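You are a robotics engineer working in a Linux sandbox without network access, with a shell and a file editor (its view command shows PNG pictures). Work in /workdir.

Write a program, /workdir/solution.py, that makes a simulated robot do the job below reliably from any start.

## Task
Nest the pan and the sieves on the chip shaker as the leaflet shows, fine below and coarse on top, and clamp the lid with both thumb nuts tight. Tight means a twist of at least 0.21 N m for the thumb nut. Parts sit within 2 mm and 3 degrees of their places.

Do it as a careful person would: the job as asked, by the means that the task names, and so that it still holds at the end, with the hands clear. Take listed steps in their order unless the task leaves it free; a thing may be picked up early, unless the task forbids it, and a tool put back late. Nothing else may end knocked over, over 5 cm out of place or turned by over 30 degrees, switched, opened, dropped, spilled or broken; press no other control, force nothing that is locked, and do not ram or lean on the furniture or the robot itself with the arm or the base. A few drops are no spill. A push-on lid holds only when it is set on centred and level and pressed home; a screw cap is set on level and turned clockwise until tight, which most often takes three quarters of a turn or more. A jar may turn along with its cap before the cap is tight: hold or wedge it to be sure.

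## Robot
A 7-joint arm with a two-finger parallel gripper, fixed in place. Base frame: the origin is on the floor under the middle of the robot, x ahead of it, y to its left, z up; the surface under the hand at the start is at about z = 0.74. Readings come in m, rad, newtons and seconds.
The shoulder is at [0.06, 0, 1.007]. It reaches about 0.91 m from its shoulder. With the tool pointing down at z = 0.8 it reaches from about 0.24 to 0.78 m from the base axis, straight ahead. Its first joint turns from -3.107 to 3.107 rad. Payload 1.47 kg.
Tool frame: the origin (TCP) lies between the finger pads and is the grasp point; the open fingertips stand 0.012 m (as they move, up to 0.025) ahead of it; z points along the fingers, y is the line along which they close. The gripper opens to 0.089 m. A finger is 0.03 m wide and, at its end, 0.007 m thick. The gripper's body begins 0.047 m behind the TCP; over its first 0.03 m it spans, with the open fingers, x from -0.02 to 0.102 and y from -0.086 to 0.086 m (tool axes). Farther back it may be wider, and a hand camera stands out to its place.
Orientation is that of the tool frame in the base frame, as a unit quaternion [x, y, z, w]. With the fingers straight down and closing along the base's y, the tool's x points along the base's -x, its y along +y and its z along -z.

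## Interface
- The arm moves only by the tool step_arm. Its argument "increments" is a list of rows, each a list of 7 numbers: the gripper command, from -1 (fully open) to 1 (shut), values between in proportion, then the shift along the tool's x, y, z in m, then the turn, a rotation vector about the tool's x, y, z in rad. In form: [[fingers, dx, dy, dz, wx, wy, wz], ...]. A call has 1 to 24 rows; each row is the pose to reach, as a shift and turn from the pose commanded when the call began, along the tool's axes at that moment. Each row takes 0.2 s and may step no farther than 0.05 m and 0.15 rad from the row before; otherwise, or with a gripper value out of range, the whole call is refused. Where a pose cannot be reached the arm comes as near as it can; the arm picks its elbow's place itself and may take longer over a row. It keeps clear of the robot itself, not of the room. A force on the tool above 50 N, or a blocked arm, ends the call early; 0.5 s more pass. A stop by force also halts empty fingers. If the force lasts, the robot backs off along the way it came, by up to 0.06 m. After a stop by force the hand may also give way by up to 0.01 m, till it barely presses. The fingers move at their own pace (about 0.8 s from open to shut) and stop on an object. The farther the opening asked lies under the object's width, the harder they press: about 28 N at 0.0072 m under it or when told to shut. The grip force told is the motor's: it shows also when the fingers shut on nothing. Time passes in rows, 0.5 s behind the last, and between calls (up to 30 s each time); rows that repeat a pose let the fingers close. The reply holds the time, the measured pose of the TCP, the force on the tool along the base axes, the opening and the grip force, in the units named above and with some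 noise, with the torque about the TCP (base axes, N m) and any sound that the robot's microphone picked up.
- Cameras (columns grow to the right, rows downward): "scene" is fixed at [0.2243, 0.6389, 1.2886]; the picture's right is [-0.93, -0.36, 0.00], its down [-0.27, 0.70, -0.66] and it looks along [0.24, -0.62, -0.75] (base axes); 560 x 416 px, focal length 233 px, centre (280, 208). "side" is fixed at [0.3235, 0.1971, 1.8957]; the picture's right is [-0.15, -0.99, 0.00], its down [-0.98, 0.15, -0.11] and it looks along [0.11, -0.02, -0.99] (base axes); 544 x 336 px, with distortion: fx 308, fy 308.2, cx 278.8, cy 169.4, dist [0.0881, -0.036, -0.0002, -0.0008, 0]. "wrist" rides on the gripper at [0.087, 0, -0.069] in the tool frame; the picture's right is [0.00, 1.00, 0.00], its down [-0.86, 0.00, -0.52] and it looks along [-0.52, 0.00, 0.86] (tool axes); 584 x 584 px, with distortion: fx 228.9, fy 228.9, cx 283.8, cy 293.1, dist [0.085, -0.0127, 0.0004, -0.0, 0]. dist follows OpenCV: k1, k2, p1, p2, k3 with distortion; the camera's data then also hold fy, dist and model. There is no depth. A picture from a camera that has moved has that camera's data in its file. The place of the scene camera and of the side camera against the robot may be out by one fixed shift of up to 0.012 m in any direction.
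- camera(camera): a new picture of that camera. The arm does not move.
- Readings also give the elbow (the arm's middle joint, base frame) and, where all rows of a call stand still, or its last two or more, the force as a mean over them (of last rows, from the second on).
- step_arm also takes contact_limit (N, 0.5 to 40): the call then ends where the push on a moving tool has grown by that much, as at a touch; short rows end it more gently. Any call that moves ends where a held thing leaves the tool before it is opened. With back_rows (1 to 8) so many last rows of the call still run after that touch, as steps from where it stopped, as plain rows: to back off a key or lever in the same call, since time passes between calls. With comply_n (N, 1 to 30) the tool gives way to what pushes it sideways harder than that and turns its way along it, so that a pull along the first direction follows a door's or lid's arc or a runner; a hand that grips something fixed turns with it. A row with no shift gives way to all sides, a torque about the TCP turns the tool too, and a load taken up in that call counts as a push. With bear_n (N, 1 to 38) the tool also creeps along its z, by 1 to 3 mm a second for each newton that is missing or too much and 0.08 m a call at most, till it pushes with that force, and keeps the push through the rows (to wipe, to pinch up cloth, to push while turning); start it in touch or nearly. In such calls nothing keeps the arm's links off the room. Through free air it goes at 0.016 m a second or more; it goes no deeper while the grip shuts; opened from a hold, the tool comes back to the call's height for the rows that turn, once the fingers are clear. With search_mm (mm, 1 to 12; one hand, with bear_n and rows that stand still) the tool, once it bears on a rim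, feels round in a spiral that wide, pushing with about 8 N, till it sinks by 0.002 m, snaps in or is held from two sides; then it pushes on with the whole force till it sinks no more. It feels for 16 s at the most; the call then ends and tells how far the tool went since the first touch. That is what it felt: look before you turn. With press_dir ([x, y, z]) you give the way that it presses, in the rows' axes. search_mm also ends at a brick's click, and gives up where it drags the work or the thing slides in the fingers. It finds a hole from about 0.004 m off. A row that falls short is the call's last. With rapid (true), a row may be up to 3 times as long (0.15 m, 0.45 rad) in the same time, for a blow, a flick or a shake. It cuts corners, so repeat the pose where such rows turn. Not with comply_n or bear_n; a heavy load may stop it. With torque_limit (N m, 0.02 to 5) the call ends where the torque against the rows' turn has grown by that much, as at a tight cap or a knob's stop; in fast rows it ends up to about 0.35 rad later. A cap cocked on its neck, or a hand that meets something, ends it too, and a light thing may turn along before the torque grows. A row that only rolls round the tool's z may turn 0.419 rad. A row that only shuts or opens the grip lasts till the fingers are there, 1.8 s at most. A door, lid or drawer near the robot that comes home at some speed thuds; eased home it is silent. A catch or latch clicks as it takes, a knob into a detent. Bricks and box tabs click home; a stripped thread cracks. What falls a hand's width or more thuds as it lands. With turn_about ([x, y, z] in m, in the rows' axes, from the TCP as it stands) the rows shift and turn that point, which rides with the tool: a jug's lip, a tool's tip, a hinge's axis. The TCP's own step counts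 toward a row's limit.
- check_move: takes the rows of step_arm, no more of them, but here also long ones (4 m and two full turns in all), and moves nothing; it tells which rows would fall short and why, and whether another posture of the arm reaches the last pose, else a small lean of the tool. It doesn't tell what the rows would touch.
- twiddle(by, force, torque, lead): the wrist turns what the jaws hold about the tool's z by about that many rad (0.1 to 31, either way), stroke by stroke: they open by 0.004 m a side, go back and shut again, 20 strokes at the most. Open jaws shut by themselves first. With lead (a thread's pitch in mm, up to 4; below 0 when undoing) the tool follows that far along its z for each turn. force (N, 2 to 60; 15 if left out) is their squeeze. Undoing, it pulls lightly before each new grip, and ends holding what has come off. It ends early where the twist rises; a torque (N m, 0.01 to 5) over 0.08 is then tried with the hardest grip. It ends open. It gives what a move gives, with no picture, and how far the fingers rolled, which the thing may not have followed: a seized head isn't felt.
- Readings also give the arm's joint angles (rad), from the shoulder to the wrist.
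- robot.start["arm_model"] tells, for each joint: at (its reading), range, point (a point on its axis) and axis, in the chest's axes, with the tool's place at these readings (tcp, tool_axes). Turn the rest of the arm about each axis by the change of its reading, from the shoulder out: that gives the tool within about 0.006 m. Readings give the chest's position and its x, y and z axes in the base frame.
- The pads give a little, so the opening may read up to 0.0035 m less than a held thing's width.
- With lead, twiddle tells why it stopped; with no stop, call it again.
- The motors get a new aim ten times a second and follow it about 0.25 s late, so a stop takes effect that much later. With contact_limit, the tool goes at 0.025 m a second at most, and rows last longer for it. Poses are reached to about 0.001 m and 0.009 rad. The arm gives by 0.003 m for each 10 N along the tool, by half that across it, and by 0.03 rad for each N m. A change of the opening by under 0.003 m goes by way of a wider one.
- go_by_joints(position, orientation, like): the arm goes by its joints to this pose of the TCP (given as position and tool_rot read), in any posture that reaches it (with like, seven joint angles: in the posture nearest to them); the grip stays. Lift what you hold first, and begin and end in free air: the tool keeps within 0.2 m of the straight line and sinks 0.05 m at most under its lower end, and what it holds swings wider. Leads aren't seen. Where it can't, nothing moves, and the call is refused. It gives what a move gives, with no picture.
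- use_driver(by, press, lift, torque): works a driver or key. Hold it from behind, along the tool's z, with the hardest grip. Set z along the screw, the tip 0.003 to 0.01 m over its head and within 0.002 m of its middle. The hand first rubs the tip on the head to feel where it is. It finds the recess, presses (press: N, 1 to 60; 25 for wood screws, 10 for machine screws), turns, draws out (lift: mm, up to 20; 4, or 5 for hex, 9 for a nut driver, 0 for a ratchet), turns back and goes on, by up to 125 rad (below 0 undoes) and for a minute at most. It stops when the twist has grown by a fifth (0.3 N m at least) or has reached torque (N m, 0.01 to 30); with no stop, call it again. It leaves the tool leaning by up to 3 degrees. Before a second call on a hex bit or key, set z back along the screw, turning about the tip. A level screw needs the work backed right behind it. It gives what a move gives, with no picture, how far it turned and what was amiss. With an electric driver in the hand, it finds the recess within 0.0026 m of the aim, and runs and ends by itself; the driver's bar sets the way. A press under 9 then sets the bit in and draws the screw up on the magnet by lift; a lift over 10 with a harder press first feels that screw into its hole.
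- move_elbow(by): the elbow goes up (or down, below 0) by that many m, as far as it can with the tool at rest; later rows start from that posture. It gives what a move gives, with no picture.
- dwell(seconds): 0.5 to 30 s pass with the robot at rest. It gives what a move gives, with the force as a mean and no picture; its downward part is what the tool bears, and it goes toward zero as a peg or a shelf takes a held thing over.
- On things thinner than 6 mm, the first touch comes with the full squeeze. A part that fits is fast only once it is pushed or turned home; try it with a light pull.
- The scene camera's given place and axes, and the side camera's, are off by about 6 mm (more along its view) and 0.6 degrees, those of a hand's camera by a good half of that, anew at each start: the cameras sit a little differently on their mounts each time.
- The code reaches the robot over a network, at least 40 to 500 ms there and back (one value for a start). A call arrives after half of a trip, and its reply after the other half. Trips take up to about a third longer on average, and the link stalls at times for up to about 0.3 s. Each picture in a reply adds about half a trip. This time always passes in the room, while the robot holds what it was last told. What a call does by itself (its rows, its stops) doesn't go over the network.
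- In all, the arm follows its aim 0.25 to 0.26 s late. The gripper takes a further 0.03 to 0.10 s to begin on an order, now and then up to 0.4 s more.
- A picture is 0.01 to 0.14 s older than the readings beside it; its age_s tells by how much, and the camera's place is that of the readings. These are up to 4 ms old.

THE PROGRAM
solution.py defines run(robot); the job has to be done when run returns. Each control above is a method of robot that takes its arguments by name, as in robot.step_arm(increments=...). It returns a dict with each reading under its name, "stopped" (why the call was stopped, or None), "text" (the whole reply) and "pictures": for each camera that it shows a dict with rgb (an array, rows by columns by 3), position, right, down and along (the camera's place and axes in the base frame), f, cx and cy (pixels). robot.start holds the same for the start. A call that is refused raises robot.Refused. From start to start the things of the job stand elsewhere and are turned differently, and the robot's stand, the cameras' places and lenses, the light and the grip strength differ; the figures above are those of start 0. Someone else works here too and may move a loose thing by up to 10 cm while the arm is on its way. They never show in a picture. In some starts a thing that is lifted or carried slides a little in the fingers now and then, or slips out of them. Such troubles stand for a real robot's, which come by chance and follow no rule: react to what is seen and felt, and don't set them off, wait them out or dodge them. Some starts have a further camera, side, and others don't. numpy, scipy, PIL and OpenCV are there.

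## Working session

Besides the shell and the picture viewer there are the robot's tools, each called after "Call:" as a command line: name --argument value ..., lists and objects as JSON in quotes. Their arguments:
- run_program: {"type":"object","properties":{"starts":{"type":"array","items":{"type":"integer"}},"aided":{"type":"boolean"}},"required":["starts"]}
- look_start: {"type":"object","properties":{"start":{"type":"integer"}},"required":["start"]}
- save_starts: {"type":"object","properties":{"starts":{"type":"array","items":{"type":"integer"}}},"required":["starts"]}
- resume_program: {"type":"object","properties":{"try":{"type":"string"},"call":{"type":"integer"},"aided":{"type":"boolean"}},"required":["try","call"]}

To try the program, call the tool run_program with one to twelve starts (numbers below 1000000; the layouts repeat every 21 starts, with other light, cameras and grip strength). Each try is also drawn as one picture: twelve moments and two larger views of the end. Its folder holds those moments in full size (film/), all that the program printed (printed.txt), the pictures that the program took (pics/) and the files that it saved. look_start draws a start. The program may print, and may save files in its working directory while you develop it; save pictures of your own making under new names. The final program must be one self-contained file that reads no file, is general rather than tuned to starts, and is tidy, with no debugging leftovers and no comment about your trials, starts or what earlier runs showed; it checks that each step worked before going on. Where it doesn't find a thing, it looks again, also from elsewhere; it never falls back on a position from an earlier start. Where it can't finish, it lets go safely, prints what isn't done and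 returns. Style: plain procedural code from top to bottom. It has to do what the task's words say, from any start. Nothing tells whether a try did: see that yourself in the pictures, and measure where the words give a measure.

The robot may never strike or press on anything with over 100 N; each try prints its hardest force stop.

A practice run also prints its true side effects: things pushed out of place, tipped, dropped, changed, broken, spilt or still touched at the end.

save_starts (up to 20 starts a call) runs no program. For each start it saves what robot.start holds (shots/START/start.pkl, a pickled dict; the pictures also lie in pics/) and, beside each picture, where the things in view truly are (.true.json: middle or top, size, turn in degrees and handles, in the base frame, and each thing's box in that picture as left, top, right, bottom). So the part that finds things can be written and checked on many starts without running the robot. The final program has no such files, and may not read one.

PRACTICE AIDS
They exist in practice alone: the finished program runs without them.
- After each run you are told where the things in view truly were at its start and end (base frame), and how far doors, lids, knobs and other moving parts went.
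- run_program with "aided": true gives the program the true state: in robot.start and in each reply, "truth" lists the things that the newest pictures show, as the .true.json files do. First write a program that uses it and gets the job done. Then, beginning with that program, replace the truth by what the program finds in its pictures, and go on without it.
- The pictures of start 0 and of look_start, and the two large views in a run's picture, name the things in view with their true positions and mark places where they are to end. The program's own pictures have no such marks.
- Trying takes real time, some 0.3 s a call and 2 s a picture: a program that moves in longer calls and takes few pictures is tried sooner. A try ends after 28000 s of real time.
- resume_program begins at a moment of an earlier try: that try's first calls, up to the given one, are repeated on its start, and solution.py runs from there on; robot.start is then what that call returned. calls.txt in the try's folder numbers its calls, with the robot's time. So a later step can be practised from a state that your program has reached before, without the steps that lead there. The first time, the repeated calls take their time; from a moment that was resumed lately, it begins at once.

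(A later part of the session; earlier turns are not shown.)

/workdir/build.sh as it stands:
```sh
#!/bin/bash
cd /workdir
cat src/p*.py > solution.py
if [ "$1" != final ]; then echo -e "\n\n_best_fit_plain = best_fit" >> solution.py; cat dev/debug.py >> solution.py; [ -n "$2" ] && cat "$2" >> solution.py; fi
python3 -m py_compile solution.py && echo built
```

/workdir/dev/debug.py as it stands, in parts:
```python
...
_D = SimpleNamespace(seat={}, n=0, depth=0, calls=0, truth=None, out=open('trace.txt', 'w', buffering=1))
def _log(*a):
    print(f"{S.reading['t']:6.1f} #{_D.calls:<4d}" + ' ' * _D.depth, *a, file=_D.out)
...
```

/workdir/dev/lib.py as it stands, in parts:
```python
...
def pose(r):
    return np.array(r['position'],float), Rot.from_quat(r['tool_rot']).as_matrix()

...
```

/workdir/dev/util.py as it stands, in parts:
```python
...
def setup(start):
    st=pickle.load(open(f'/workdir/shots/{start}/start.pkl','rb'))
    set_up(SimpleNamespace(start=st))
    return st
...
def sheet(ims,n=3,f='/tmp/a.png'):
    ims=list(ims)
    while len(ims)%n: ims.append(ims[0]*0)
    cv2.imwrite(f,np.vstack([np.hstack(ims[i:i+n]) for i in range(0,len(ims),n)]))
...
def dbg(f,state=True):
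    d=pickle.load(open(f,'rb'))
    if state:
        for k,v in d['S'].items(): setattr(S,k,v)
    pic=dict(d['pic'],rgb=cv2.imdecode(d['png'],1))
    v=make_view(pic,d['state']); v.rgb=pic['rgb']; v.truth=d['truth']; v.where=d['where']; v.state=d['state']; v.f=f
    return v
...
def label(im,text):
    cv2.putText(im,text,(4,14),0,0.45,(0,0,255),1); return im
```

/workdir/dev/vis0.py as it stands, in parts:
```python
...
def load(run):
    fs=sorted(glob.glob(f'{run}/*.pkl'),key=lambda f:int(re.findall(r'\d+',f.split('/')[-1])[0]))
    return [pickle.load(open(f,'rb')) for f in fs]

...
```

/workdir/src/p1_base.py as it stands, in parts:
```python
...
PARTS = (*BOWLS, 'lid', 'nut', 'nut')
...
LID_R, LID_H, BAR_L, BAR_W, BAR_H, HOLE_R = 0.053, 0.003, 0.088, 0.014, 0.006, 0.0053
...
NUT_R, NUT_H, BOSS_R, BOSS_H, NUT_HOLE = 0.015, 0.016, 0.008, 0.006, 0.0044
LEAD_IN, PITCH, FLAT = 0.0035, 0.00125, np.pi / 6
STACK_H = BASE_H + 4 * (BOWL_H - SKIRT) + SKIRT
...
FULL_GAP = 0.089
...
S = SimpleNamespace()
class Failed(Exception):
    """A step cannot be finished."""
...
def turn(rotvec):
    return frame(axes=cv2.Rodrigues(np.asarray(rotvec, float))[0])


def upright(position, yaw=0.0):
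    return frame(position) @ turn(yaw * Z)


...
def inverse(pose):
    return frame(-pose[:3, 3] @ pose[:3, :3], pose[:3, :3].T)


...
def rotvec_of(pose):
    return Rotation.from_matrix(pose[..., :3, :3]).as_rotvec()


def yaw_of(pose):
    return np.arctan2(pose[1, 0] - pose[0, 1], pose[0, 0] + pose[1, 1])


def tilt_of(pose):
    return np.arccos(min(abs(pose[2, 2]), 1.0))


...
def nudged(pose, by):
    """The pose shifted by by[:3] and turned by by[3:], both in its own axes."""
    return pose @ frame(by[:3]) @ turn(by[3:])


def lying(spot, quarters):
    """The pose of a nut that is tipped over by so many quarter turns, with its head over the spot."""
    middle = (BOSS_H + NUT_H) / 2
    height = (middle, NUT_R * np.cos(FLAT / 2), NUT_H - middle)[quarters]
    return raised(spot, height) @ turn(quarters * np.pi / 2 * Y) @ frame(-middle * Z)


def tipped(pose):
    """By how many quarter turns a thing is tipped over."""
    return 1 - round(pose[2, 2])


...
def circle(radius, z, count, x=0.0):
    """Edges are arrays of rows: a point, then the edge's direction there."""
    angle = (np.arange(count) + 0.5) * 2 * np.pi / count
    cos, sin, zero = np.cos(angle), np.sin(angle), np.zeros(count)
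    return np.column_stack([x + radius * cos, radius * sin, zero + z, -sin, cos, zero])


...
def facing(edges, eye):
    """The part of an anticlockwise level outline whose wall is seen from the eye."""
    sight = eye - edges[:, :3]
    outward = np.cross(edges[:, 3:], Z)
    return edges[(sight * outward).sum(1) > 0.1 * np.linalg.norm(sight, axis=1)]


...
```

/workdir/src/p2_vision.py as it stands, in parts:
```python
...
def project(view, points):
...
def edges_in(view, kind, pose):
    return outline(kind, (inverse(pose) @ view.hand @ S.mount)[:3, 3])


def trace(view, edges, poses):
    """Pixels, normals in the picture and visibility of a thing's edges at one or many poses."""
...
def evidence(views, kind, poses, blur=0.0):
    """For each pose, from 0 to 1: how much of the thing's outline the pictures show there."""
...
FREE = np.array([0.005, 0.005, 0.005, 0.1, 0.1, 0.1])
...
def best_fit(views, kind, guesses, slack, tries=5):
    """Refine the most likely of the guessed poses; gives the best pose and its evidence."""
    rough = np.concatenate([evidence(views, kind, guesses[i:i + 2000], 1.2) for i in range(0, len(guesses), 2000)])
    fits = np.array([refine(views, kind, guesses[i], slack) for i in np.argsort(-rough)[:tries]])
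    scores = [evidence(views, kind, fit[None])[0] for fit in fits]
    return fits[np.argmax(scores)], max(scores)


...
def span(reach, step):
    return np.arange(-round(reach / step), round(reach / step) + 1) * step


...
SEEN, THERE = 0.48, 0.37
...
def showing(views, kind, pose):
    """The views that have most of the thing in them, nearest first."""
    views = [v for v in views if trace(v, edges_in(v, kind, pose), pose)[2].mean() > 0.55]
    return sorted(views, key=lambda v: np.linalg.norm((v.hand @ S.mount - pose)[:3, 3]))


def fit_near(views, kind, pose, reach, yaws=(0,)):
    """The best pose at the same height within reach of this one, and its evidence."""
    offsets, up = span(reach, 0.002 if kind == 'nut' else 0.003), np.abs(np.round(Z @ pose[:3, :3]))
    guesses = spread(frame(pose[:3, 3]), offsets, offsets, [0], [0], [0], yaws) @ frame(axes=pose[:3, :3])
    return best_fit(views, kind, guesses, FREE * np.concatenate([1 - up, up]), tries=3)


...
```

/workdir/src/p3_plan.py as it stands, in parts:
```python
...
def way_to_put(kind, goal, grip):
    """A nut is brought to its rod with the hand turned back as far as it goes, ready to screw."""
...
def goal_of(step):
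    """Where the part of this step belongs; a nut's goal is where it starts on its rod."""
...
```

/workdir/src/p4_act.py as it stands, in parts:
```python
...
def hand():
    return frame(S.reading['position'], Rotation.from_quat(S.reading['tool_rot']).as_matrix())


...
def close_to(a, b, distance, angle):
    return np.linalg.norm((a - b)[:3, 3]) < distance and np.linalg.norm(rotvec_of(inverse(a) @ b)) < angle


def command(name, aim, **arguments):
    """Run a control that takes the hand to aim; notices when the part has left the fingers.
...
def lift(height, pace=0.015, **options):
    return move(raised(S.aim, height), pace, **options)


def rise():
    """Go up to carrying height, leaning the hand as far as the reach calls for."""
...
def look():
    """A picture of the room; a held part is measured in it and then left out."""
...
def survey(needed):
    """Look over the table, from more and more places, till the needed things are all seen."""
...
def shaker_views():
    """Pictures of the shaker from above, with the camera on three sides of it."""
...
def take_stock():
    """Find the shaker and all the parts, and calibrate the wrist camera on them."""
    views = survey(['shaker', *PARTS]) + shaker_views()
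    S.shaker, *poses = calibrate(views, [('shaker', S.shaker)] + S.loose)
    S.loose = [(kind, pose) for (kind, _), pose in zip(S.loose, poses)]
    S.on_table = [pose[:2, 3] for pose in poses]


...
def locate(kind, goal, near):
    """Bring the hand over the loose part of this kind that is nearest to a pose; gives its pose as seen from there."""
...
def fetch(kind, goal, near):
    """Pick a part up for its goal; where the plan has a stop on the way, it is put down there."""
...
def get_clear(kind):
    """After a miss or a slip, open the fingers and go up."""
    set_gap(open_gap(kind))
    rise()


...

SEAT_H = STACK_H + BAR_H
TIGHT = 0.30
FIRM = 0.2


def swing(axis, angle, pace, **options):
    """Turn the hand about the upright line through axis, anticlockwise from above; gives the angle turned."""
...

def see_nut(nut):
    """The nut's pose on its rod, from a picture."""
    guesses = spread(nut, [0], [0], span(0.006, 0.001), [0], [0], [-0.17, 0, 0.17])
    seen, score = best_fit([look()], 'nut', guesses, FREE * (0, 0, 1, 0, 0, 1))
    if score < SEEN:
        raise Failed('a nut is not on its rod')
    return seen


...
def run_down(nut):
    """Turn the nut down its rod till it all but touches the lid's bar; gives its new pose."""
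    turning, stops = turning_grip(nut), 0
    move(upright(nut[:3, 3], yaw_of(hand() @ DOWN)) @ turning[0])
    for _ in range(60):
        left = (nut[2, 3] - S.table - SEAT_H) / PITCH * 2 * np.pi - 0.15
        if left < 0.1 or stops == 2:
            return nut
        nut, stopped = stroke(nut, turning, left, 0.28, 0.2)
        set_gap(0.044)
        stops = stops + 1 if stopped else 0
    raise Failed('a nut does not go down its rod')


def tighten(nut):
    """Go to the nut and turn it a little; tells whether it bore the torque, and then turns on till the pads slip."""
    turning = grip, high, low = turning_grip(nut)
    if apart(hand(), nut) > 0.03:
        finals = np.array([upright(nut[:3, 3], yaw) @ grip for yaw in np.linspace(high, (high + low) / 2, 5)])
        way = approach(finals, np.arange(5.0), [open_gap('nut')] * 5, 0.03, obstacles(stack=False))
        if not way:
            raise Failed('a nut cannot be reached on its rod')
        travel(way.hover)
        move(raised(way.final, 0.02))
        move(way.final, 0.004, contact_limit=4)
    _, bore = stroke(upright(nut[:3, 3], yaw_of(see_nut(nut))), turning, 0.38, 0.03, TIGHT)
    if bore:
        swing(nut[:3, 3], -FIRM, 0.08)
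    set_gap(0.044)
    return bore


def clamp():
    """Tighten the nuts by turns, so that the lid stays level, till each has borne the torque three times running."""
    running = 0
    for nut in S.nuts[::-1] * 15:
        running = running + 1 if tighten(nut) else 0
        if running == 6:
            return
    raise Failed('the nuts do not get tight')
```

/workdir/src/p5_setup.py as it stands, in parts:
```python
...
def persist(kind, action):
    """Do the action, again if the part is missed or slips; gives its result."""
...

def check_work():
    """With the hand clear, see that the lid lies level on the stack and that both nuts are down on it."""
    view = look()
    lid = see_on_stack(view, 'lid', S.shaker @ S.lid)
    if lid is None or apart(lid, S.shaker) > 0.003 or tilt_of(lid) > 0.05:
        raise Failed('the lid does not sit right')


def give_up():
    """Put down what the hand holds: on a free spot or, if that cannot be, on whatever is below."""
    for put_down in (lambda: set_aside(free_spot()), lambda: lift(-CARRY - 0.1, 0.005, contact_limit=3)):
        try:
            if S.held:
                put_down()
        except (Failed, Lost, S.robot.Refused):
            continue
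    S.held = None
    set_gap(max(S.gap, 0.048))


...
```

```bash
cd /workdir; cp -r src src_bak_023; python3 - <<'E'
import re
p='src/p4_act.py'; s=open(p).read()
s=s.replace('''SEAT_H = STACK_H + BAR_H
TIGHT = 0.30
FIRM = 0.2
''','''SEAT_H = STACK_H + BAR_H
# The torque that a nut has to bear, with a margin over the 0.21 N m that count as tight.
TIGHT = 0.29
''')
s=s.replace('''    """Turn the nut down its rod till it all but touches the lid's bar; gives its new pose."""''','''    """Turn the nut down its rod till it is just clear of the lid, which one nut alone would drag; gives its pose."""''')
s=s.replace("/ PITCH * 2 * np.pi - 0.15","/ PITCH * 2 * np.pi - 0.9")
s=s.replace("swing(nut[:3, 3], -FIRM, 0.08)","swing(nut[:3, 3], -0.2, 0.08)")
s=s.replace('''"""Go to the nut and turn it a little; tells whether it bore the torque, and then turns on till the pads slip."""''','''"""Go to the nut and turn it a little; tells whether it bore the torque, in which case it gets a firm last turn."""''')
i=s.index('def clamp():')
s=s[:i]+'''def clamp():
    """Tighten the nuts by turns, so that the lid stays level, till each has borne the torque four times."""
    borne = [0, 0]
    for index in [1, 0] * 20:
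        borne[index] += tighten(S.nuts[index])
        if min(borne) >= 4:
            return
    raise Failed('the nuts do not get tight')
'''
open(p,'w').write(s)
p='src/p5_setup.py'; s=open(p).read()
i=s.index('def check_work():'); j=s.index('def give_up():')
s=s[:i]+'''def check_work():
    """With the hand clear, see that the lid lies level on the stack and that both nuts are down on it."""
    views = shaker_views()
    lid, score = best_fit(views, 'lid', (S.shaker @ S.lid)[None], FREE)
    if score < THERE or not close_to(lid, goal_of(4), 0.003, np.pi) or tilt_of(lid) > 0.05:
        raise Failed('the lid does not sit right')
    for nut in S.nuts:
        if abs((see_nut(views, nut) - nut)[2, 3]) > 0.003:
            raise Failed('a nut is not down on the lid')


'''+s[j:]
s=s.replace("    clamp()\n    rise()\n","    clamp()\n")
open(p,'w').write(s)
p='src/p4_act.py'; s=open(p).read()
s=s.replace('''def see_nut(nut):
    """The nut's pose on its rod, from a picture."""''','''def see_nut(views, nut):
    """The nut's pose on its rod, from these views."""''')
s=s.replace("best_fit([look()], 'nut', guesses, FREE * (0, 0, 1, 0, 0, 1))","best_fit(views, 'nut', guesses, FREE * (0, 0, 1, 0, 0, 1))")
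s=s.replace("yaw_of(see_nut(nut))","yaw_of(see_nut([look()], nut))")
open(p,'w').write(s)
E
grep -n "see_nut" src/*.py; grep -h "gripper_force\|TRUE" runs/02[0-3]*/trace.txt | awk '{print $NF}' | sort -n | uniq -c | awk '{printf "%s ",$2}' | cut -c1-400; cat t24.py | head -40; ls dev
```

```text
src/p4_act.py:439:def see_nut(views, nut):
src/p4_act.py:494:    _, bore = stroke(upright(nut[:3, 3], yaw_of(see_nut([look()], nut))), turning, 0.38, 0.03, TIGHT)
src/p5_setup.py:58:        if abs((see_nut(views, nut) - nut)[2, 3]) > 0.003:
0.36 20.6 20.7 20.8 20.9 21.0 21.1 21.2 21.3 21.4 21.5 26.8 26.9 27.0 27.1 27.2 27.3 27.4 27.5 27.6 27.7 27.8 27.9 28.0 28.1 28.2 28.3 28.4 28.5 
exec(open('dev/util.py').read().replace("exec(compile(src,","src=src.replace('fit[0] > 0.66','fit[0] > 0.5');exec(compile(src,"))
setup(10)
import collections
R=collections.defaultdict(list); ims=[]
for r in sorted(glob.glob('runs/016*'))+sorted(glob.glob('runs/014*')):
  fs=sorted(glob.glob(r+'/v*.pkl'))
  sh=pickle.load(open(fs[8],'rb'))['S']['shaker']
  for f in fs[:4]+fs[-1:]:
    v=dbg(f); S.nuts=[]; S.fallen=True
    if S.held: continue
    if S.shaker is None: S.shaker=sh
    if not hasattr(S,'lid'): S.lid=None
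    t=time.time(); F=fallen_nuts(v); R['t'].append(time.time()-t)
    T=[t for t in v.truth if t['name']=='thumb nut']
    for s,p in F:
        c=place(p,np.array([[0,0,.008]]))[0]
        m=[t for t in T if np.linalg.norm(c-t['centre'])<0.015]
        key=('true',round(m[0]['tilt']/90),tipped(p)) if m else ('false',tipped(p))
        R[key].append(s)
        if not m or key[1]!=key[2]: ims.append((s,label(overlay(v,[('nut',p)],200,pad=8),f'{f[5:-4]} {key[0][0]}{tipped(p)} {s:.2f}')))
    for t in T:
        if t['centre'][2]<0.8 and showing([v],'nut',tpose(t)) and not any(np.linalg.norm(p[:3,3]-t['centre'])<0.02 for s,p in F): R['miss'].append(np.linalg.norm((v.hand@S.mount)[:3,3]-t['centre']))
for k,x in R.items(): print(k,len(x),np.percentile(x,[0,10,50,90,100]).round(2))
if ims: sheet([i for s,i in sorted(ims,key=lambda x:-x[0])[:24]],6)
debug.py
ex1.py
ex10.py
ex11.py
ex12.py
ex13.py
ex2.py
ex3.py
ex4.py
ex5.py
ex6.py
ex7.py
ex8.py
ex9.py
lib.py
util.py
vis0.py
```

```bash
cd /workdir; cat > dev/ex14.py <<'E'

def _truth(kind):
    T = []
    for cam in S.robot.start['pictures']:
        T += S.robot.camera(camera=cam)['truth']; _D.calls += 1
    key = {'pan': 'catch pan', 'lid': 'clamp lid', 'nut': 'thumb nut'}.get(kind, kind)
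    return sorted({(tuple(t['centre']), t['tilt']) for t in T if t['name'] == key})

def _drop(index, rng):
    kind = S.held
    way = way_to_put(kind, goal_of(index), inverse(S.load))
    share = 0 if rng.random() < 0.4 or not way else rng.uniform(0.1, 0.7)
    if share:
        change = inverse(S.aim) @ way.hover
        w = np.concatenate([change[:3, 3], rotvec_of(change)])
        n = int(max(np.linalg.norm(w[:3]) / 0.045, np.linalg.norm(w[3:]) / 0.14)) + 1
        rows = [[1.0 if k < share * n else 0.0, *(w * k / n).tolist()] for k in range(1, min(n, int(share * n) + 3, 24) + 1)]
        rows[-1][0] = 0.0
        aim = nudged(S.aim, rows[-1][1:])
    else:
        rows, aim = [[0.0] + [0.0] * 6] * 2, S.aim
    S.held = None; S.gap = FULL_GAP / 2
    command('step_arm', aim, increments=rows)
    S.loose.append((kind, upright((*(hand() @ S.load)[:2, 3], S.table))))
    S.robot.dwell(seconds=2); _D.calls += 1
    S.fallen |= kind == 'nut'
    _log('DROP', kind, round(share, 2), _truth(kind)); print('DROP', kind, round(share, 2), _truth(kind))
    get_clear(kind)

def do_job():
    lift(max(0, S.table + 0.36 - hand()[2, 3]), 0.03)
    take_stock()
    rng = np.random.default_rng(int(abs(S.shaker[0, 3]) * 1e5))
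    for index in (5, 5, 5, 5, 5, 4, 3, 2, 1, 0):
        kind = PARTS[index]
        if kind not in S.left: continue
        try:
            near = [p for k, p in S.loose if k == kind][-1] if not S.fallen else max((p for k, p in S.loose if k == kind), key=tipped)
            persist(kind, lambda: fetch(kind, goal_of(index), max((p for k, p in S.loose if k == kind), key=tipped)))
            _drop(index, rng)
            persist(kind, lambda: locate(kind, goal_of(index), S.loose[-1][1]))
            survey([kind] * S.left.count(kind)) if kind == 'nut' and len([1 for k, p in S.loose if k == 'nut']) < 2 else None
            print('  seen', [(np.round(p[:3, 3], 3).tolist(), tipped(p)) for k, p in S.loose if k == kind])
        except Failed as e:
            print('  FAILED', kind, e); _log('FAILED', kind, e)
            give_up(); rise(); S.left.remove(kind)
E
./build.sh dbg dev/ex14.py
```

```text
built
```

Call:
run_program --starts '[1,2,4,7,8,12]' --aided true

```text
start 1: the program ran to its end; ended at 481 s after 307 calls; force stops 0; side effects: sv medium was dropped, not set down; sv nut1 was dropped, not set down; sv pan was dropped, not set down; sv fine was dropped, not set down; sv coarse was dropped, not set down; sv lid was dropped, not set down; picture: runs/024_start1/film.png
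truly, at the start (base frame, m): chip shaker middle [0.483, 0.293, 0.844], turned 46.0 degrees; catch pan middle [0.737, 0.316, 0.761], turned -90.0 degrees; fine sieve middle [0.221, 0.618, 0.761], turned -2.0 degrees; medium sieve middle [0.828, 0.092, 0.761], turned -136.0 degrees; coarse sieve middle [0.518, 0.541, 0.761], turned -141.0 degrees; clamp lid middle [0.261, 0.422, 0.755], turned 33.0 degrees; thumb nut middle [0.671, 0.187, 0.748], turned 145.0 degrees; thumb nut middle [0.657, 0.387, 0.748], turned 67.0 degrees
truly, at the end (base frame, m): chip shaker middle [0.483, 0.293, 0.844], turned 46.0 degrees; catch pan middle [0.615, 0.255, 0.761], turned -27.0 degrees; fine sieve middle [0.038, 0.654, 0.761], turned -24.0 degrees; medium sieve middle [0.574, -0.03, 0.761], turned 10.0 degrees; coarse sieve middle [0.298, 0.576, 0.761], turned -56.0 degrees; clamp lid middle [0.356, 0.371, 0.779], turned -41.0 degrees; thumb nut middle [0.592, 0.382, 0.748], turned 93.0 degrees
DROP nut 0.22 [((0.623, 0.378, 0.748), 0), ((0.671, 0.187, 0.748), 0)]
  seen [([0.623, 0.378, 0.74], 0), ([0.671, 0.187, 0.74], 0)]
DROP nut 0.54 [((0.592, 0.382, 0.748), 180), ((0.671, 0.187, 0.748), 0)]
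  seen [([0.594, 0.384, 0.74], 0), ([0.67, 0.18, 0.754], 1)]
DROP nut 0.48 [((0.592, 0.382, 0.748), 180), ((0.593, 0.271, 0.748), 0)]
  seen [([0.592, 0.272, 0.74], 0), ([0.592, 0.381, 0.74], 0)]
  FAILED nut the nut cannot be reached with a grip that is clear of the other things
  FAILED nut the nut cannot be reached with a grip that is clear of the other things
DROP lid 0.41 [((0.356, 0.371, 0.779), 16)]
  FAILED lid the lid is not to be seen
DROP coarse sieve 0.2 [((0.298, 0.576, 0.761), 180)]
  seen [([0.295, 0.577, 0.74], 0)]
DROP medium sieve 0.34 [((0.574, -0.03, 0.761), 180)]
  seen [([0.575, -0.028, 0.74], 0)]
DROP fine sieve 0 [((0.038, 0.654, 0.761), 0)]
  seen [([0.035, 0.658, 0.74], 0)]
DROP pan 0 [((0.615, 0.255, 0.761), 180)]
  FAILED pan the pan does not stay where it is seen
Done: the stack is nested and both nuts are tight.
end t 481.2 views 93 cpu 146

start 2: the program ran to its end; ended at 813 s after 405 calls; force stops 0; side effects: sv nut1 was dropped, not set down; sv pan was dropped, not set down; sv medium was dropped, not set down; sv fine was dropped, not set down; sv nut0 was dropped, not set down; sv coarse was dropped, not set down; picture: runs/024_start2/film.png
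truly, at the start (base frame, m): chip shaker middle [0.47, -0.367, 0.844], turned 175.0 degrees; catch pan middle [0.649, -0.476, 0.761], turned 88.0 degrees; fine sieve middle [0.603, 0.085, 0.761], turned -95.0 degrees; medium sieve middle [0.503, -0.677, 0.761], turned -3.0 degrees; coarse sieve middle [0.763, -0.075, 0.761], turned -119.0 degrees; clamp lid middle [0.343, -0.129, 0.755], turned 69.0 degrees; thumb nut middle [0.616, -0.311, 0.748], turned -163.0 degrees; thumb nut middle [0.424, -0.537, 0.748], turned -74.0 degrees
truly, at the end (base frame, m): chip shaker middle [0.47, -0.367, 0.844], turned 175.0 degrees; catch pan middle [0.59, -0.245, 0.769], turned -98.0 degrees; fine sieve middle [0.526, 0.21, 0.761], turned 149.0 degrees; medium sieve middle [0.306, -0.507, 0.761], turned 100.0 degrees; coarse sieve middle [0.774, 0.184, 0.761], turned 105.0 degrees; clamp lid middle [0.406, -0.249, 0.778], turned -16.0 degrees; thumb nut middle [0.632, -0.284, 0.748], turned 68.0 degrees; thumb nut middle [0.473, -0.572, 0.748], turned 30.0 degrees; leaflet middle [0.83, -0.416, 0.873], turned -94.0 degrees
DROP nut 0 [((0.423, -0.539, 0.748), 0), ((0.616, -0.311, 0.748), 0)]
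  seen [([0.423, -0.539, 0.739], 0), ([0.616, -0.311, 0.739], 0)]
DROP nut 0.44 [((0.444, -0.634, 0.748), 180), ((0.616, -0.311, 0.748), 0)]
  seen [([0.615, -0.31, 0.739], 0), ([0.453, -0.624, 0.739], 0)]
DROP nut 0.51 [((0.444, -0.634, 0.748), 180), ((0.643, -0.284, 0.748), 180)]
  seen [([0.645, -0.284, 0.739], 0), ([0.443, -0.635, 0.755], 2)]
DROP nut 0.26 [((0.473, -0.572, 0.748), 180), ((0.643, -0.284, 0.748), 180)]
  seen [([0.474, -0.574, 0.739], 0), ([0.643, -0.283, 0.755], 2)]
DROP nut 0 [((0.473, -0.572, 0.748), 180), ((0.632, -0.284, 0.748), 180)]
  seen [([0.632, -0.283, 0.755], 2), ([0.473, -0.574, 0.755], 2)]
DROP lid 0.64 [((0.406, -0.249, 0.778), 29)]
  FAILED lid the lid is not to be seen
DROP coarse sieve 0 [((0.774, 0.184, 0.761), 180)]
  seen [([0.772, 0.184, 0.739], 0)]
DROP medium sieve 0 [((0.306, -0.507, 0.761), 180)]
  seen [([0.308, -0.507, 0.739], 0)]
DROP fine sieve 0.22 [((0.526, 0.21, 0.761), 180)]
  FAILED fine sieve the fine sieve does not stay where it is seen
DROP pan 0 [((0.59, -0.245, 0.769), 171)]
  seen [([0.588, -0.242, 0.739], 0)]
Done: the stack is nested and both nuts are tight.
end t 812.7 views 123 cpu 295

start 4: the program ran to its end; ended at 601 s after 379 calls; force stops 0; side effects: sv fine on the floor; sv lid was dropped, not set down; sv coarse was dropped, not set down; sv medium was dropped, not set down; sv pan was dropped, not set down; sv fine was dropped, not set down; picture: runs/024_start4/film.png
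truly, at the start (base frame, m): chip shaker middle [0.243, -0.366, 0.844], turned 152.0 degrees; catch pan middle [0.615, -0.51, 0.761], turned -178.0 degrees; fine sieve middle [0.739, -0.158, 0.761], turned 132.0 degrees; medium sieve middle [0.265, -0.677, 0.761], turned 36.0 degrees; coarse sieve middle [0.509, -0.373, 0.761], turned -36.0 degrees; clamp lid middle [0.474, -0.15, 0.755], turned 65.0 degrees; thumb nut middle [0.401, -0.6, 0.748], turned -139.0 degrees; thumb nut middle [0.317, -0.559, 0.748], turned 129.0 degrees
truly, at the end (base frame, m): 
DROP nut 0.22 [((0.304, -0.49, 0.757), 129), ((0.401, -0.6, 0.748), 0)]
  seen [([0.401, -0.601, 0.739], 0), ([0.302, -0.486, 0.739], 0)]
DROP nut 0.32 [((0.304, -0.49, 0.757), 129), ((0.589, -0.666, 0.748), 0)]
  seen [([0.589, -0.667, 0.739], 0), ([0.304, -0.49, 0.755], 2)]
  FAILED nut there is no room to put the nut down
  FAILED nut the nut cannot be reached with a grip that is clear of the other things
DROP lid 0 [((0.473, -0.149, 0.755), 0)]
  seen [([0.473, -0.149, 0.739], 0)]
DROP coarse sieve 0.69 [((0.3, -0.361, 0.981), 51)]
  FAILED coarse sieve the coarse sieve does not stay where it is seen
DROP medium sieve 0 [((0.516, -0.531, 0.761), 180)]
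  seen [([0.517, -0.53, 0.739], 0)]
DROP fine sieve 0 []
  FAILED fine sieve the fine sieve is not to be seen
DROP pan 0 []
  FAILED pan the pan does not stay where it is seen
Done: the stack is nested and both nuts are tight.
end t 601.2 views 127 cpu 171

start 7: the program ran to its end; ended at 758 s after 355 calls; force stops 0; side effects: sv fine was dropped, not set down; sv pan was dropped, not set down; sv lid was dropped, not set down; sv medium was dropped, not set down; sv coarse was dropped, not set down; sv nut1 was dropped, not set down; picture: runs/024_start7/film.png
truly, at the start (base frame, m): chip shaker middle [0.412, -0.489, 0.844], turned -137.0 degrees; catch pan middle [0.292, -0.636, 0.761], turned -156.0 degrees; fine sieve middle [0.564, -0.559, 0.761], turned 59.0 degrees; medium sieve middle [0.099, -0.575, 0.761], turned -131.0 degrees; coarse sieve middle [0.665, -0.291, 0.761], turned -177.0 degrees; clamp lid middle [0.424, -0.203, 0.755], turned -41.0 degrees; thumb nut middle [0.332, -0.382, 0.748], turned 134.0 degrees; thumb nut middle [0.238, -0.369, 0.748], turned -134.0 degrees
truly, at the end (base frame, m): chip shaker middle [0.412, -0.489, 0.844], turned -137.0 degrees; catch pan middle [0.527, -0.587, 0.761], turned 58.0 degrees; fine sieve middle [0.584, -0.369, 0.799], turned 88.0 degrees; medium sieve middle [0.222, -0.562, 0.761], turned -119.0 degrees; coarse sieve middle [0.584, -0.373, 0.761], turned 137.0 degrees; clamp lid middle [0.425, -0.203, 0.755], turned -41.0 degrees; thumb nut middle [0.341, -0.415, 0.748], turned 23.0 degrees; thumb nut middle [0.354, -0.347, 0.748], turned 85.0 degrees; leaflet middle [0.718, -0.694, 0.873], turned -139.0 degrees
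DROP nut 0.65 [((0.332, -0.382, 0.748), 0), ((0.395, -0.415, 0.793), 0)]
  seen [([0.395, -0.416, 0.785], 0), ([0.332, -0.382, 0.739], 0)]
DROP nut 0.36 [((0.332, -0.382, 0.748), 0), ((0.42, -0.423, 0.794), 12)]
  seen [([0.42, -0.423, 0.785], 0), ([0.332, -0.384, 0.739], 0)]
DROP nut 0.25 [((0.332, -0.382, 0.748), 0), ((0.353, -0.349, 0.748), 180)]
  seen [([0.332, -0.382, 0.739], 0), ([0.352, -0.351, 0.739], 0)]
DROP nut 0.31 [((0.341, -0.415, 0.748), 180), ((0.353, -0.349, 0.748), 180)]
  seen [([0.343, -0.416, 0.739], 0), ([0.353, -0.349, 0.755], 2)]
DROP nut 0 [((0.341, -0.415, 0.748), 180), ((0.354, -0.347, 0.748), 180)]
  seen [([0.355, -0.349, 0.739], 0), ([0.343, -0.415, 0.739], 0)]
DROP lid 0 [((0.425, -0.203, 0.755), 0)]
  seen [([0.425, -0.203, 0.739], 0)]
DROP coarse sieve 0.55 [((0.584, -0.38, 0.761), 0)]
  seen [([0.588, -0.381, 0.739], 0)]
DROP medium sieve 0.47 [((0.222, -0.562, 0.761), 0)]
  seen [([0.222, -0.562, 0.739], 0)]
DROP fine sieve 0 [((0.584, -0.369, 0.799), 19)]
  FAILED fine sieve the fine sieve does not stay where it is seen
DROP pan 0.64 [((0.527, -0.587, 0.761), 0)]
  seen [([0.527, -0.588, 0.739], 0)]
Done: the stack is nested and both nuts are tight.
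end t 757.2 views 101 cpu 291

start 8: the program ran to its end; ended at 811 s after 501 calls; force stops 0; side effects: sv fine was dropped, not set down; sv coarse was dropped, not set down; sv lid was dropped, not set down; sv nut0 was dropped, not set down; sv pan was dropped, not set down; sv medium was dropped, not set down; picture: runs/024_start8/film.png
truly, at the start (base frame, m): chip shaker middle [0.383, -0.402, 0.844], turned 13.0 degrees; catch pan middle [0.641, -0.284, 0.761], turned 140.0 degrees; fine sieve middle [0.739, 0.166, 0.761], turned -25.0 degrees; medium sieve middle [0.727, -0.569, 0.761], turned -114.0 degrees; coarse sieve middle [0.683, -0.06, 0.761], turned -51.0 degrees; clamp lid middle [0.446, 0.041, 0.755], turned -100.0 degrees; thumb nut middle [0.463, -0.19, 0.748], turned 102.0 degrees; thumb nut middle [0.576, -0.146, 0.748], turned 10.0 degrees
truly, at the end (base frame, m): chip shaker middle [0.383, -0.402, 0.844], turned 13.0 degrees; catch pan middle [0.819, -0.46, 0.761], turned -27.0 degrees; fine sieve middle [0.501, 0.256, 0.761], turned 128.0 degrees; medium sieve middle [0.571, -0.35, 0.761], turned -125.0 degrees; coarse sieve middle [0.511, -0.185, 0.761], turned -68.0 degrees; clamp lid middle [0.446, 0.041, 0.755], turned -99.0 degrees; thumb nut middle [0.432, -0.348, 0.793], turned -156.0 degrees; thumb nut middle [0.576, -0.146, 0.748], turned 10.0 degrees
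DROP nut 0 [((0.353, -0.209, 0.748), 180), ((0.576, -0.146, 0.748), 0)]
  seen [([0.355, -0.21, 0.739], 0), ([0.577, -0.147, 0.739], 0)]
DROP nut 0.69 [((0.421, -0.335, 0.793), 180), ((0.576, -0.146, 0.748), 0)]
  seen [([0.421, -0.337, 0.785], 0), ([0.577, -0.147, 0.739], 0)]
DROP nut 0.3 [((0.432, -0.348, 0.793), 180), ((0.576, -0.146, 0.748), 0)]
  seen [([0.433, -0.35, 0.785], 0), ([0.576, -0.147, 0.739], 0)]
  FAILED nut the nut cannot be reached with a grip that is clear of the other things
  FAILED nut the nut cannot be reached with a grip that is clear of the other things
DROP lid 0 [((0.446, 0.041, 0.755), 0)]
  seen [([0.447, 0.041, 0.739], 0)]
DROP coarse sieve 0.62 [((0.511, -0.185, 0.761), 0)]
  seen [([0.515, -0.185, 0.739], 0)]
DROP medium sieve 0.6 [((0.578, -0.344, 0.761), 0)]
  seen [([0.579, -0.342, 0.739], 0)]
DROP fine sieve 0.29 [((0.501, 0.256, 0.761), 180)]
  FAILED fine sieve the fine sieve does not stay where it is seen
DROP pan 0 [((0.819, -0.46, 0.761), 180)]
  FAILED pan the pan does not stay where it is seen
Done: the stack is nested and both nuts are tight.
end t 811.3 views 184 cpu 273

start 12: the program ran to its end; ended at 990 s after 600 calls; force stops 0; side effects: sv coarse was dropped, not set down; sv fine was dropped, not set down; sv medium was dropped, not set down; sv pan was dropped, not set down; sv nut0 was dropped, not set down; sv lid was dropped, not set down; picture: runs/024_start12/film.png
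truly, at the start (base frame, m): chip shaker middle [0.552, -0.224, 0.844], turned -170.0 degrees; catch pan middle [0.804, -0.38, 0.761], turned -112.0 degrees; fine sieve middle [0.678, 0.267, 0.761], turned -38.0 degrees; medium sieve middle [0.5, -0.41, 0.761], turned -15.0 degrees; coarse sieve middle [0.732, 0.063, 0.761], turned -17.0 degrees; clamp lid middle [0.484, 0.049, 0.755], turned -23.0 degrees; thumb nut middle [0.701, -0.305, 0.748], turned -42.0 degrees; thumb nut middle [0.576, -0.51, 0.748], turned 31.0 degrees
truly, at the end (base frame, m): chip shaker middle [0.552, -0.224, 0.844], turned -170.0 degrees; catch pan middle [0.745, -0.216, 0.761], turned 85.0 degrees; fine sieve middle [0.598, 0.177, 0.761], turned -50.0 degrees; medium sieve middle [0.629, -0.369, 0.761], turned -78.0 degrees; coarse sieve middle [0.751, 0.211, 0.761], turned -30.0 degrees; clamp lid middle [0.507, -0.094, 0.779], turned -120.0 degrees; thumb nut middle [0.871, -0.187, 0.756], turned -82.0 degrees; thumb nut middle [0.65, -0.483, 0.748], turned 156.0 degrees; leaflet middle [0.983, -0.056, 0.873], turned -94.0 degrees
DROP nut 0.4 [((0.576, -0.51, 0.748), 0), ((0.87, -0.183, 0.756), 132)]
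  seen [([0.575, -0.509, 0.739], 0), ([0.869, -0.182, 0.739], 0)]
DROP nut 0.52 [((0.616, -0.325, 0.748), 0), ((0.87, -0.183, 0.756), 132)]
  seen [([0.616, -0.325, 0.739], 0), ([0.876, -0.171, 0.753], 1)]
  FAILED nut the nut cannot be reached with a grip that is clear of the other things
DROP nut 0.2 [((0.65, -0.483, 0.748), 180), ((0.87, -0.183, 0.756), 132)]
  seen [([0.649, -0.484, 0.755], 2)]
  FAILED nut the nut cannot be reached with a grip that is clear of the other things
DROP lid 0.57 [((0.507, -0.094, 0.779), 18)]
  FAILED lid the lid is not to be seen
DROP coarse sieve 0 [((0.75, 0.218, 0.781), 30)]
  FAILED coarse sieve the coarse sieve does not stay where it is seen
DROP medium sieve 0 [((0.648, -0.322, 0.782), 33)]
  FAILED medium sieve the medium sieve is not to be seen
DROP fine sieve 0.35 [((0.598, 0.177, 0.761), 0)]
  seen [([0.599, 0.177, 0.739], 0)]
DROP pan 0.55 [((0.745, -0.216, 0.761), 0)]
  seen [([0.745, -0.216, 0.739], 0)]
Done: the stack is nested and both nuts are tight.
end t 989.5 views 229 cpu 253
```

```bash
cd /workdir; cat > t27.py <<'E'
exec(open('dev/util.py').read())
setup(1)
ims=[]; L=[]
for f in sorted(glob.glob('runs/024*/v*.pkl')):
    d=pickle.load(open(f,'rb'))
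    if not d['truth']: continue
    for t in d['truth']:
        if t['name']=='thumb nut' and t['tilt']>60:
            dist=np.linalg.norm(np.array(d['pic']['position'])-t['centre'])
            if dist<0.24: L.append((f,t,dist,d['where'][-3]))
print(len(L))
sel=[x for x in L if 100<x[1]['tilt']<170][:6]+[x for x in L if x[1]['tilt']>170][::3][:18]
for f,t,dist,w in sel:
    v=dbg(f); c=np.array(t['centre'])+(0,0,S.table-0.74)
    p=project(v,c[None])[0]; h=0.028*229/dist
    M=np.array([[100/h,0,-(p[0]-h)*100/h],[0,100/h,-(p[1]-h)*100/h]])
    ims.append(label(cv2.warpAffine(v.rgb[...,::-1].copy(),M,(200,200),flags=cv2.INTER_CUBIC),f"{f[14:-4]} {w[:5]} t{t['tilt']}"))
sheet(ims,6)
E
python3 t27.py
```

```text
49
```

View /tmp/a.png

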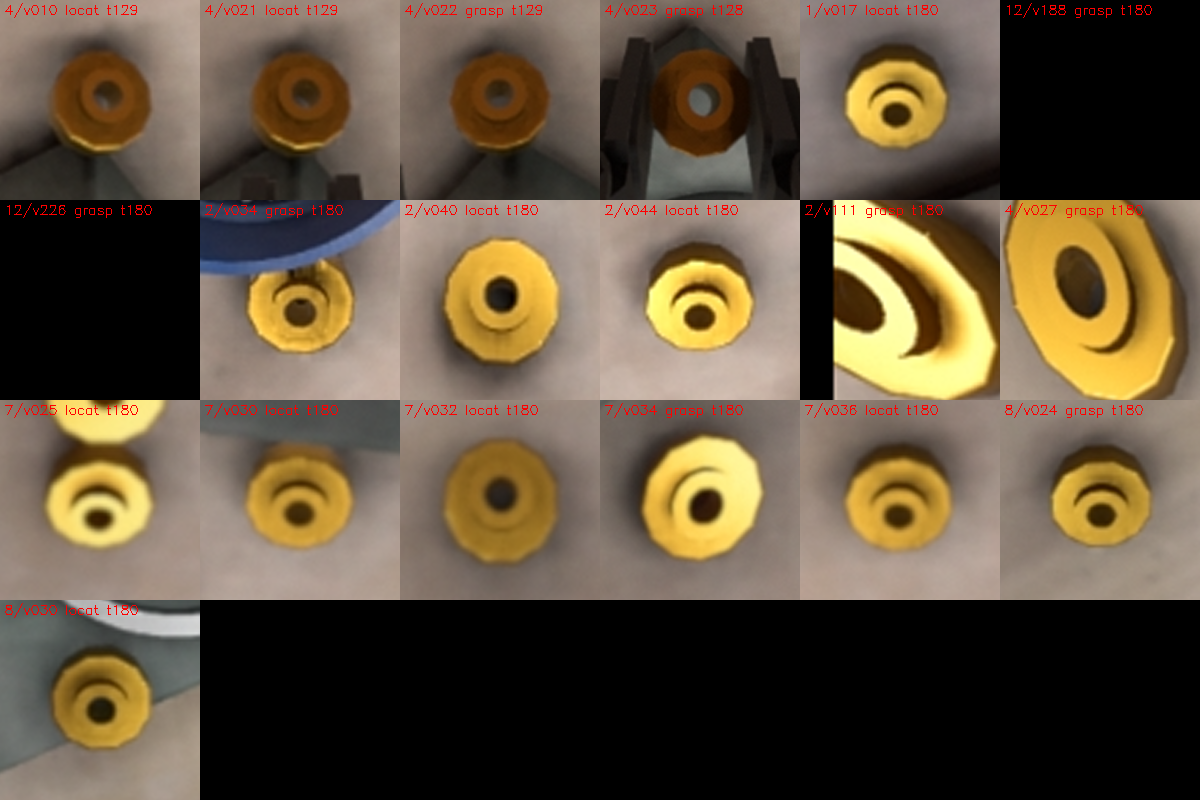

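```bash
cd /workdir; cat > t28.py <<'E'
exec(open('dev/util.py').read())
setup(1)
_o=outline
def outline(kind,eye):
    if kind=='boss': return facing(np.vstack([circle(BOSS_R,z,32) for z in (0,BOSS_H)]),eye)
    return _o(kind,eye)
R=[]
for f in sorted(glob.glob('runs/024*/v*.pkl'))+sorted(glob.glob('runs/023*/v*.pkl')):
    d=pickle.load(open(f,'rb'))
    if not d['truth'] or d['S']['held'] or d['S']['shaker'] is None: continue
    v=None
    for t in d['truth']:
        if t['name']=='thumb nut' and t['tilt'] in (0,180) and t['centre'][2]<0.8:
            dd=np.array(d['pic']['position'])-t['centre']; dist=np.linalg.norm(dd)
            if dist>0.42 or (dist>0.25 and t['tilt']==0 and np.random.rand()>0.15): continue
            v=v or dbg(f)
            c=np.array(t['centre'])+(0,0,S.table-0.74-0.008)
            if not showing([v],'nut',upright(c)) or trace(v,edges_in(v,'nut',upright(c)),upright(c))[2].mean()<0.9: continue
            out=[]
            for q in (0,2):
                p,s=fit_near([v],'nut',lying(upright(c),q),0.006,span(0.17,0.17)); out.append(s)
            R.append((t['tilt'],dist,np.degrees(np.arccos(dd[2]/dist)),*out,evidence([v],'boss',p[None])[0]))
R=np.array(R); np.save('/tmp/R.npy',R)
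for lo,hi in ((0,0.2),(0.2,0.3),(0.3,0.42)):
  for a,b in ((0,15),(15,90)):
    for tl in (0,180):
        m=R[(R[:,0]==tl)&(R[:,1]>lo)&(R[:,1]<=hi)&(R[:,2]>a)&(R[:,2]<=b)]
        if len(m): print(lo,a,tl,len(m),'boss',np.percentile(m[:,5],[0,10,50,90,100]).round(2),'flip-up',np.percentile(m[:,4]-m[:,3],[0,50,100]).round(2))
E
timeout 550 python3 t28.py
```

```text
Traceback (most recent call last):
  File "/workdir/t28.py", line 22, in <module>
    R.append((t['tilt'],dist,np.degrees(np.arccos(dd[2]/dist)),*out,evidence([v],'boss',p[None])[0]))
                                                                    ~~~~~~~~^^^^^^^^^^^^^^^^^^^^
  File "src", line 297, in evidence
  File "src", line 285, in trace
  File "src", line 272, in sample
cv2.error: OpenCV(4.12.0) /io/opencv/modules/imgproc/src/imgwarp.cpp:1703: error: (-215:Assertion failed) !_map1.empty() in function 'remap'
```

```bash
cd /workdir; python3 - <<'E'
s=open('t28.py').read()
s=s.replace("return facing(np.vstack([circle(BOSS_R,z,32) for z in (0,BOSS_H)]),eye)","e=np.vstack([circle(BOSS_R,z,32) for z in (0,BOSS_H)]); return e[e[:,:2]@eye[:2]>0]")
open('t28.py','w').write(s)
E
timeout 550 python3 t28.py
```

```text
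0 0 180 3 boss [0.44 0.46 0.55 0.57 0.58] flip-up [-0.16 -0.14 -0.13]
0 15 0 56 boss [0.08 0.23 0.33 0.39 0.41] flip-up [-0.34 -0.25 -0.19]
0 15 180 21 boss [0.58 0.64 0.71 0.76 0.81] flip-up [-0.1  -0.06  0.09]
0.2 0 0 1 boss [0.18 0.18 0.18 0.18 0.18] flip-up [-0.28 -0.28 -0.28]
0.2 15 0 10 boss [0.13 0.16 0.23 0.33 0.36] flip-up [-0.32 -0.26 -0.22]
0.2 15 180 2 boss [0.75 0.76 0.77 0.78 0.79] flip-up [0.04 0.04 0.04]
0.3 0 0 7 boss [0.21 0.25 0.47 0.62 0.67] flip-up [-0.24 -0.15 -0.11]
0.3 0 180 38 boss [0.17 0.26 0.42 0.59 0.67] flip-up [-0.22 -0.12 -0.08]
0.3 15 0 12 boss [0.25 0.32 0.48 0.61 0.66] flip-up [-0.28 -0.21 -0.08]
0.3 15 180 48 boss [0.31 0.41 0.59 0.73 0.77] flip-up [-0.19 -0.07  0.05]
```

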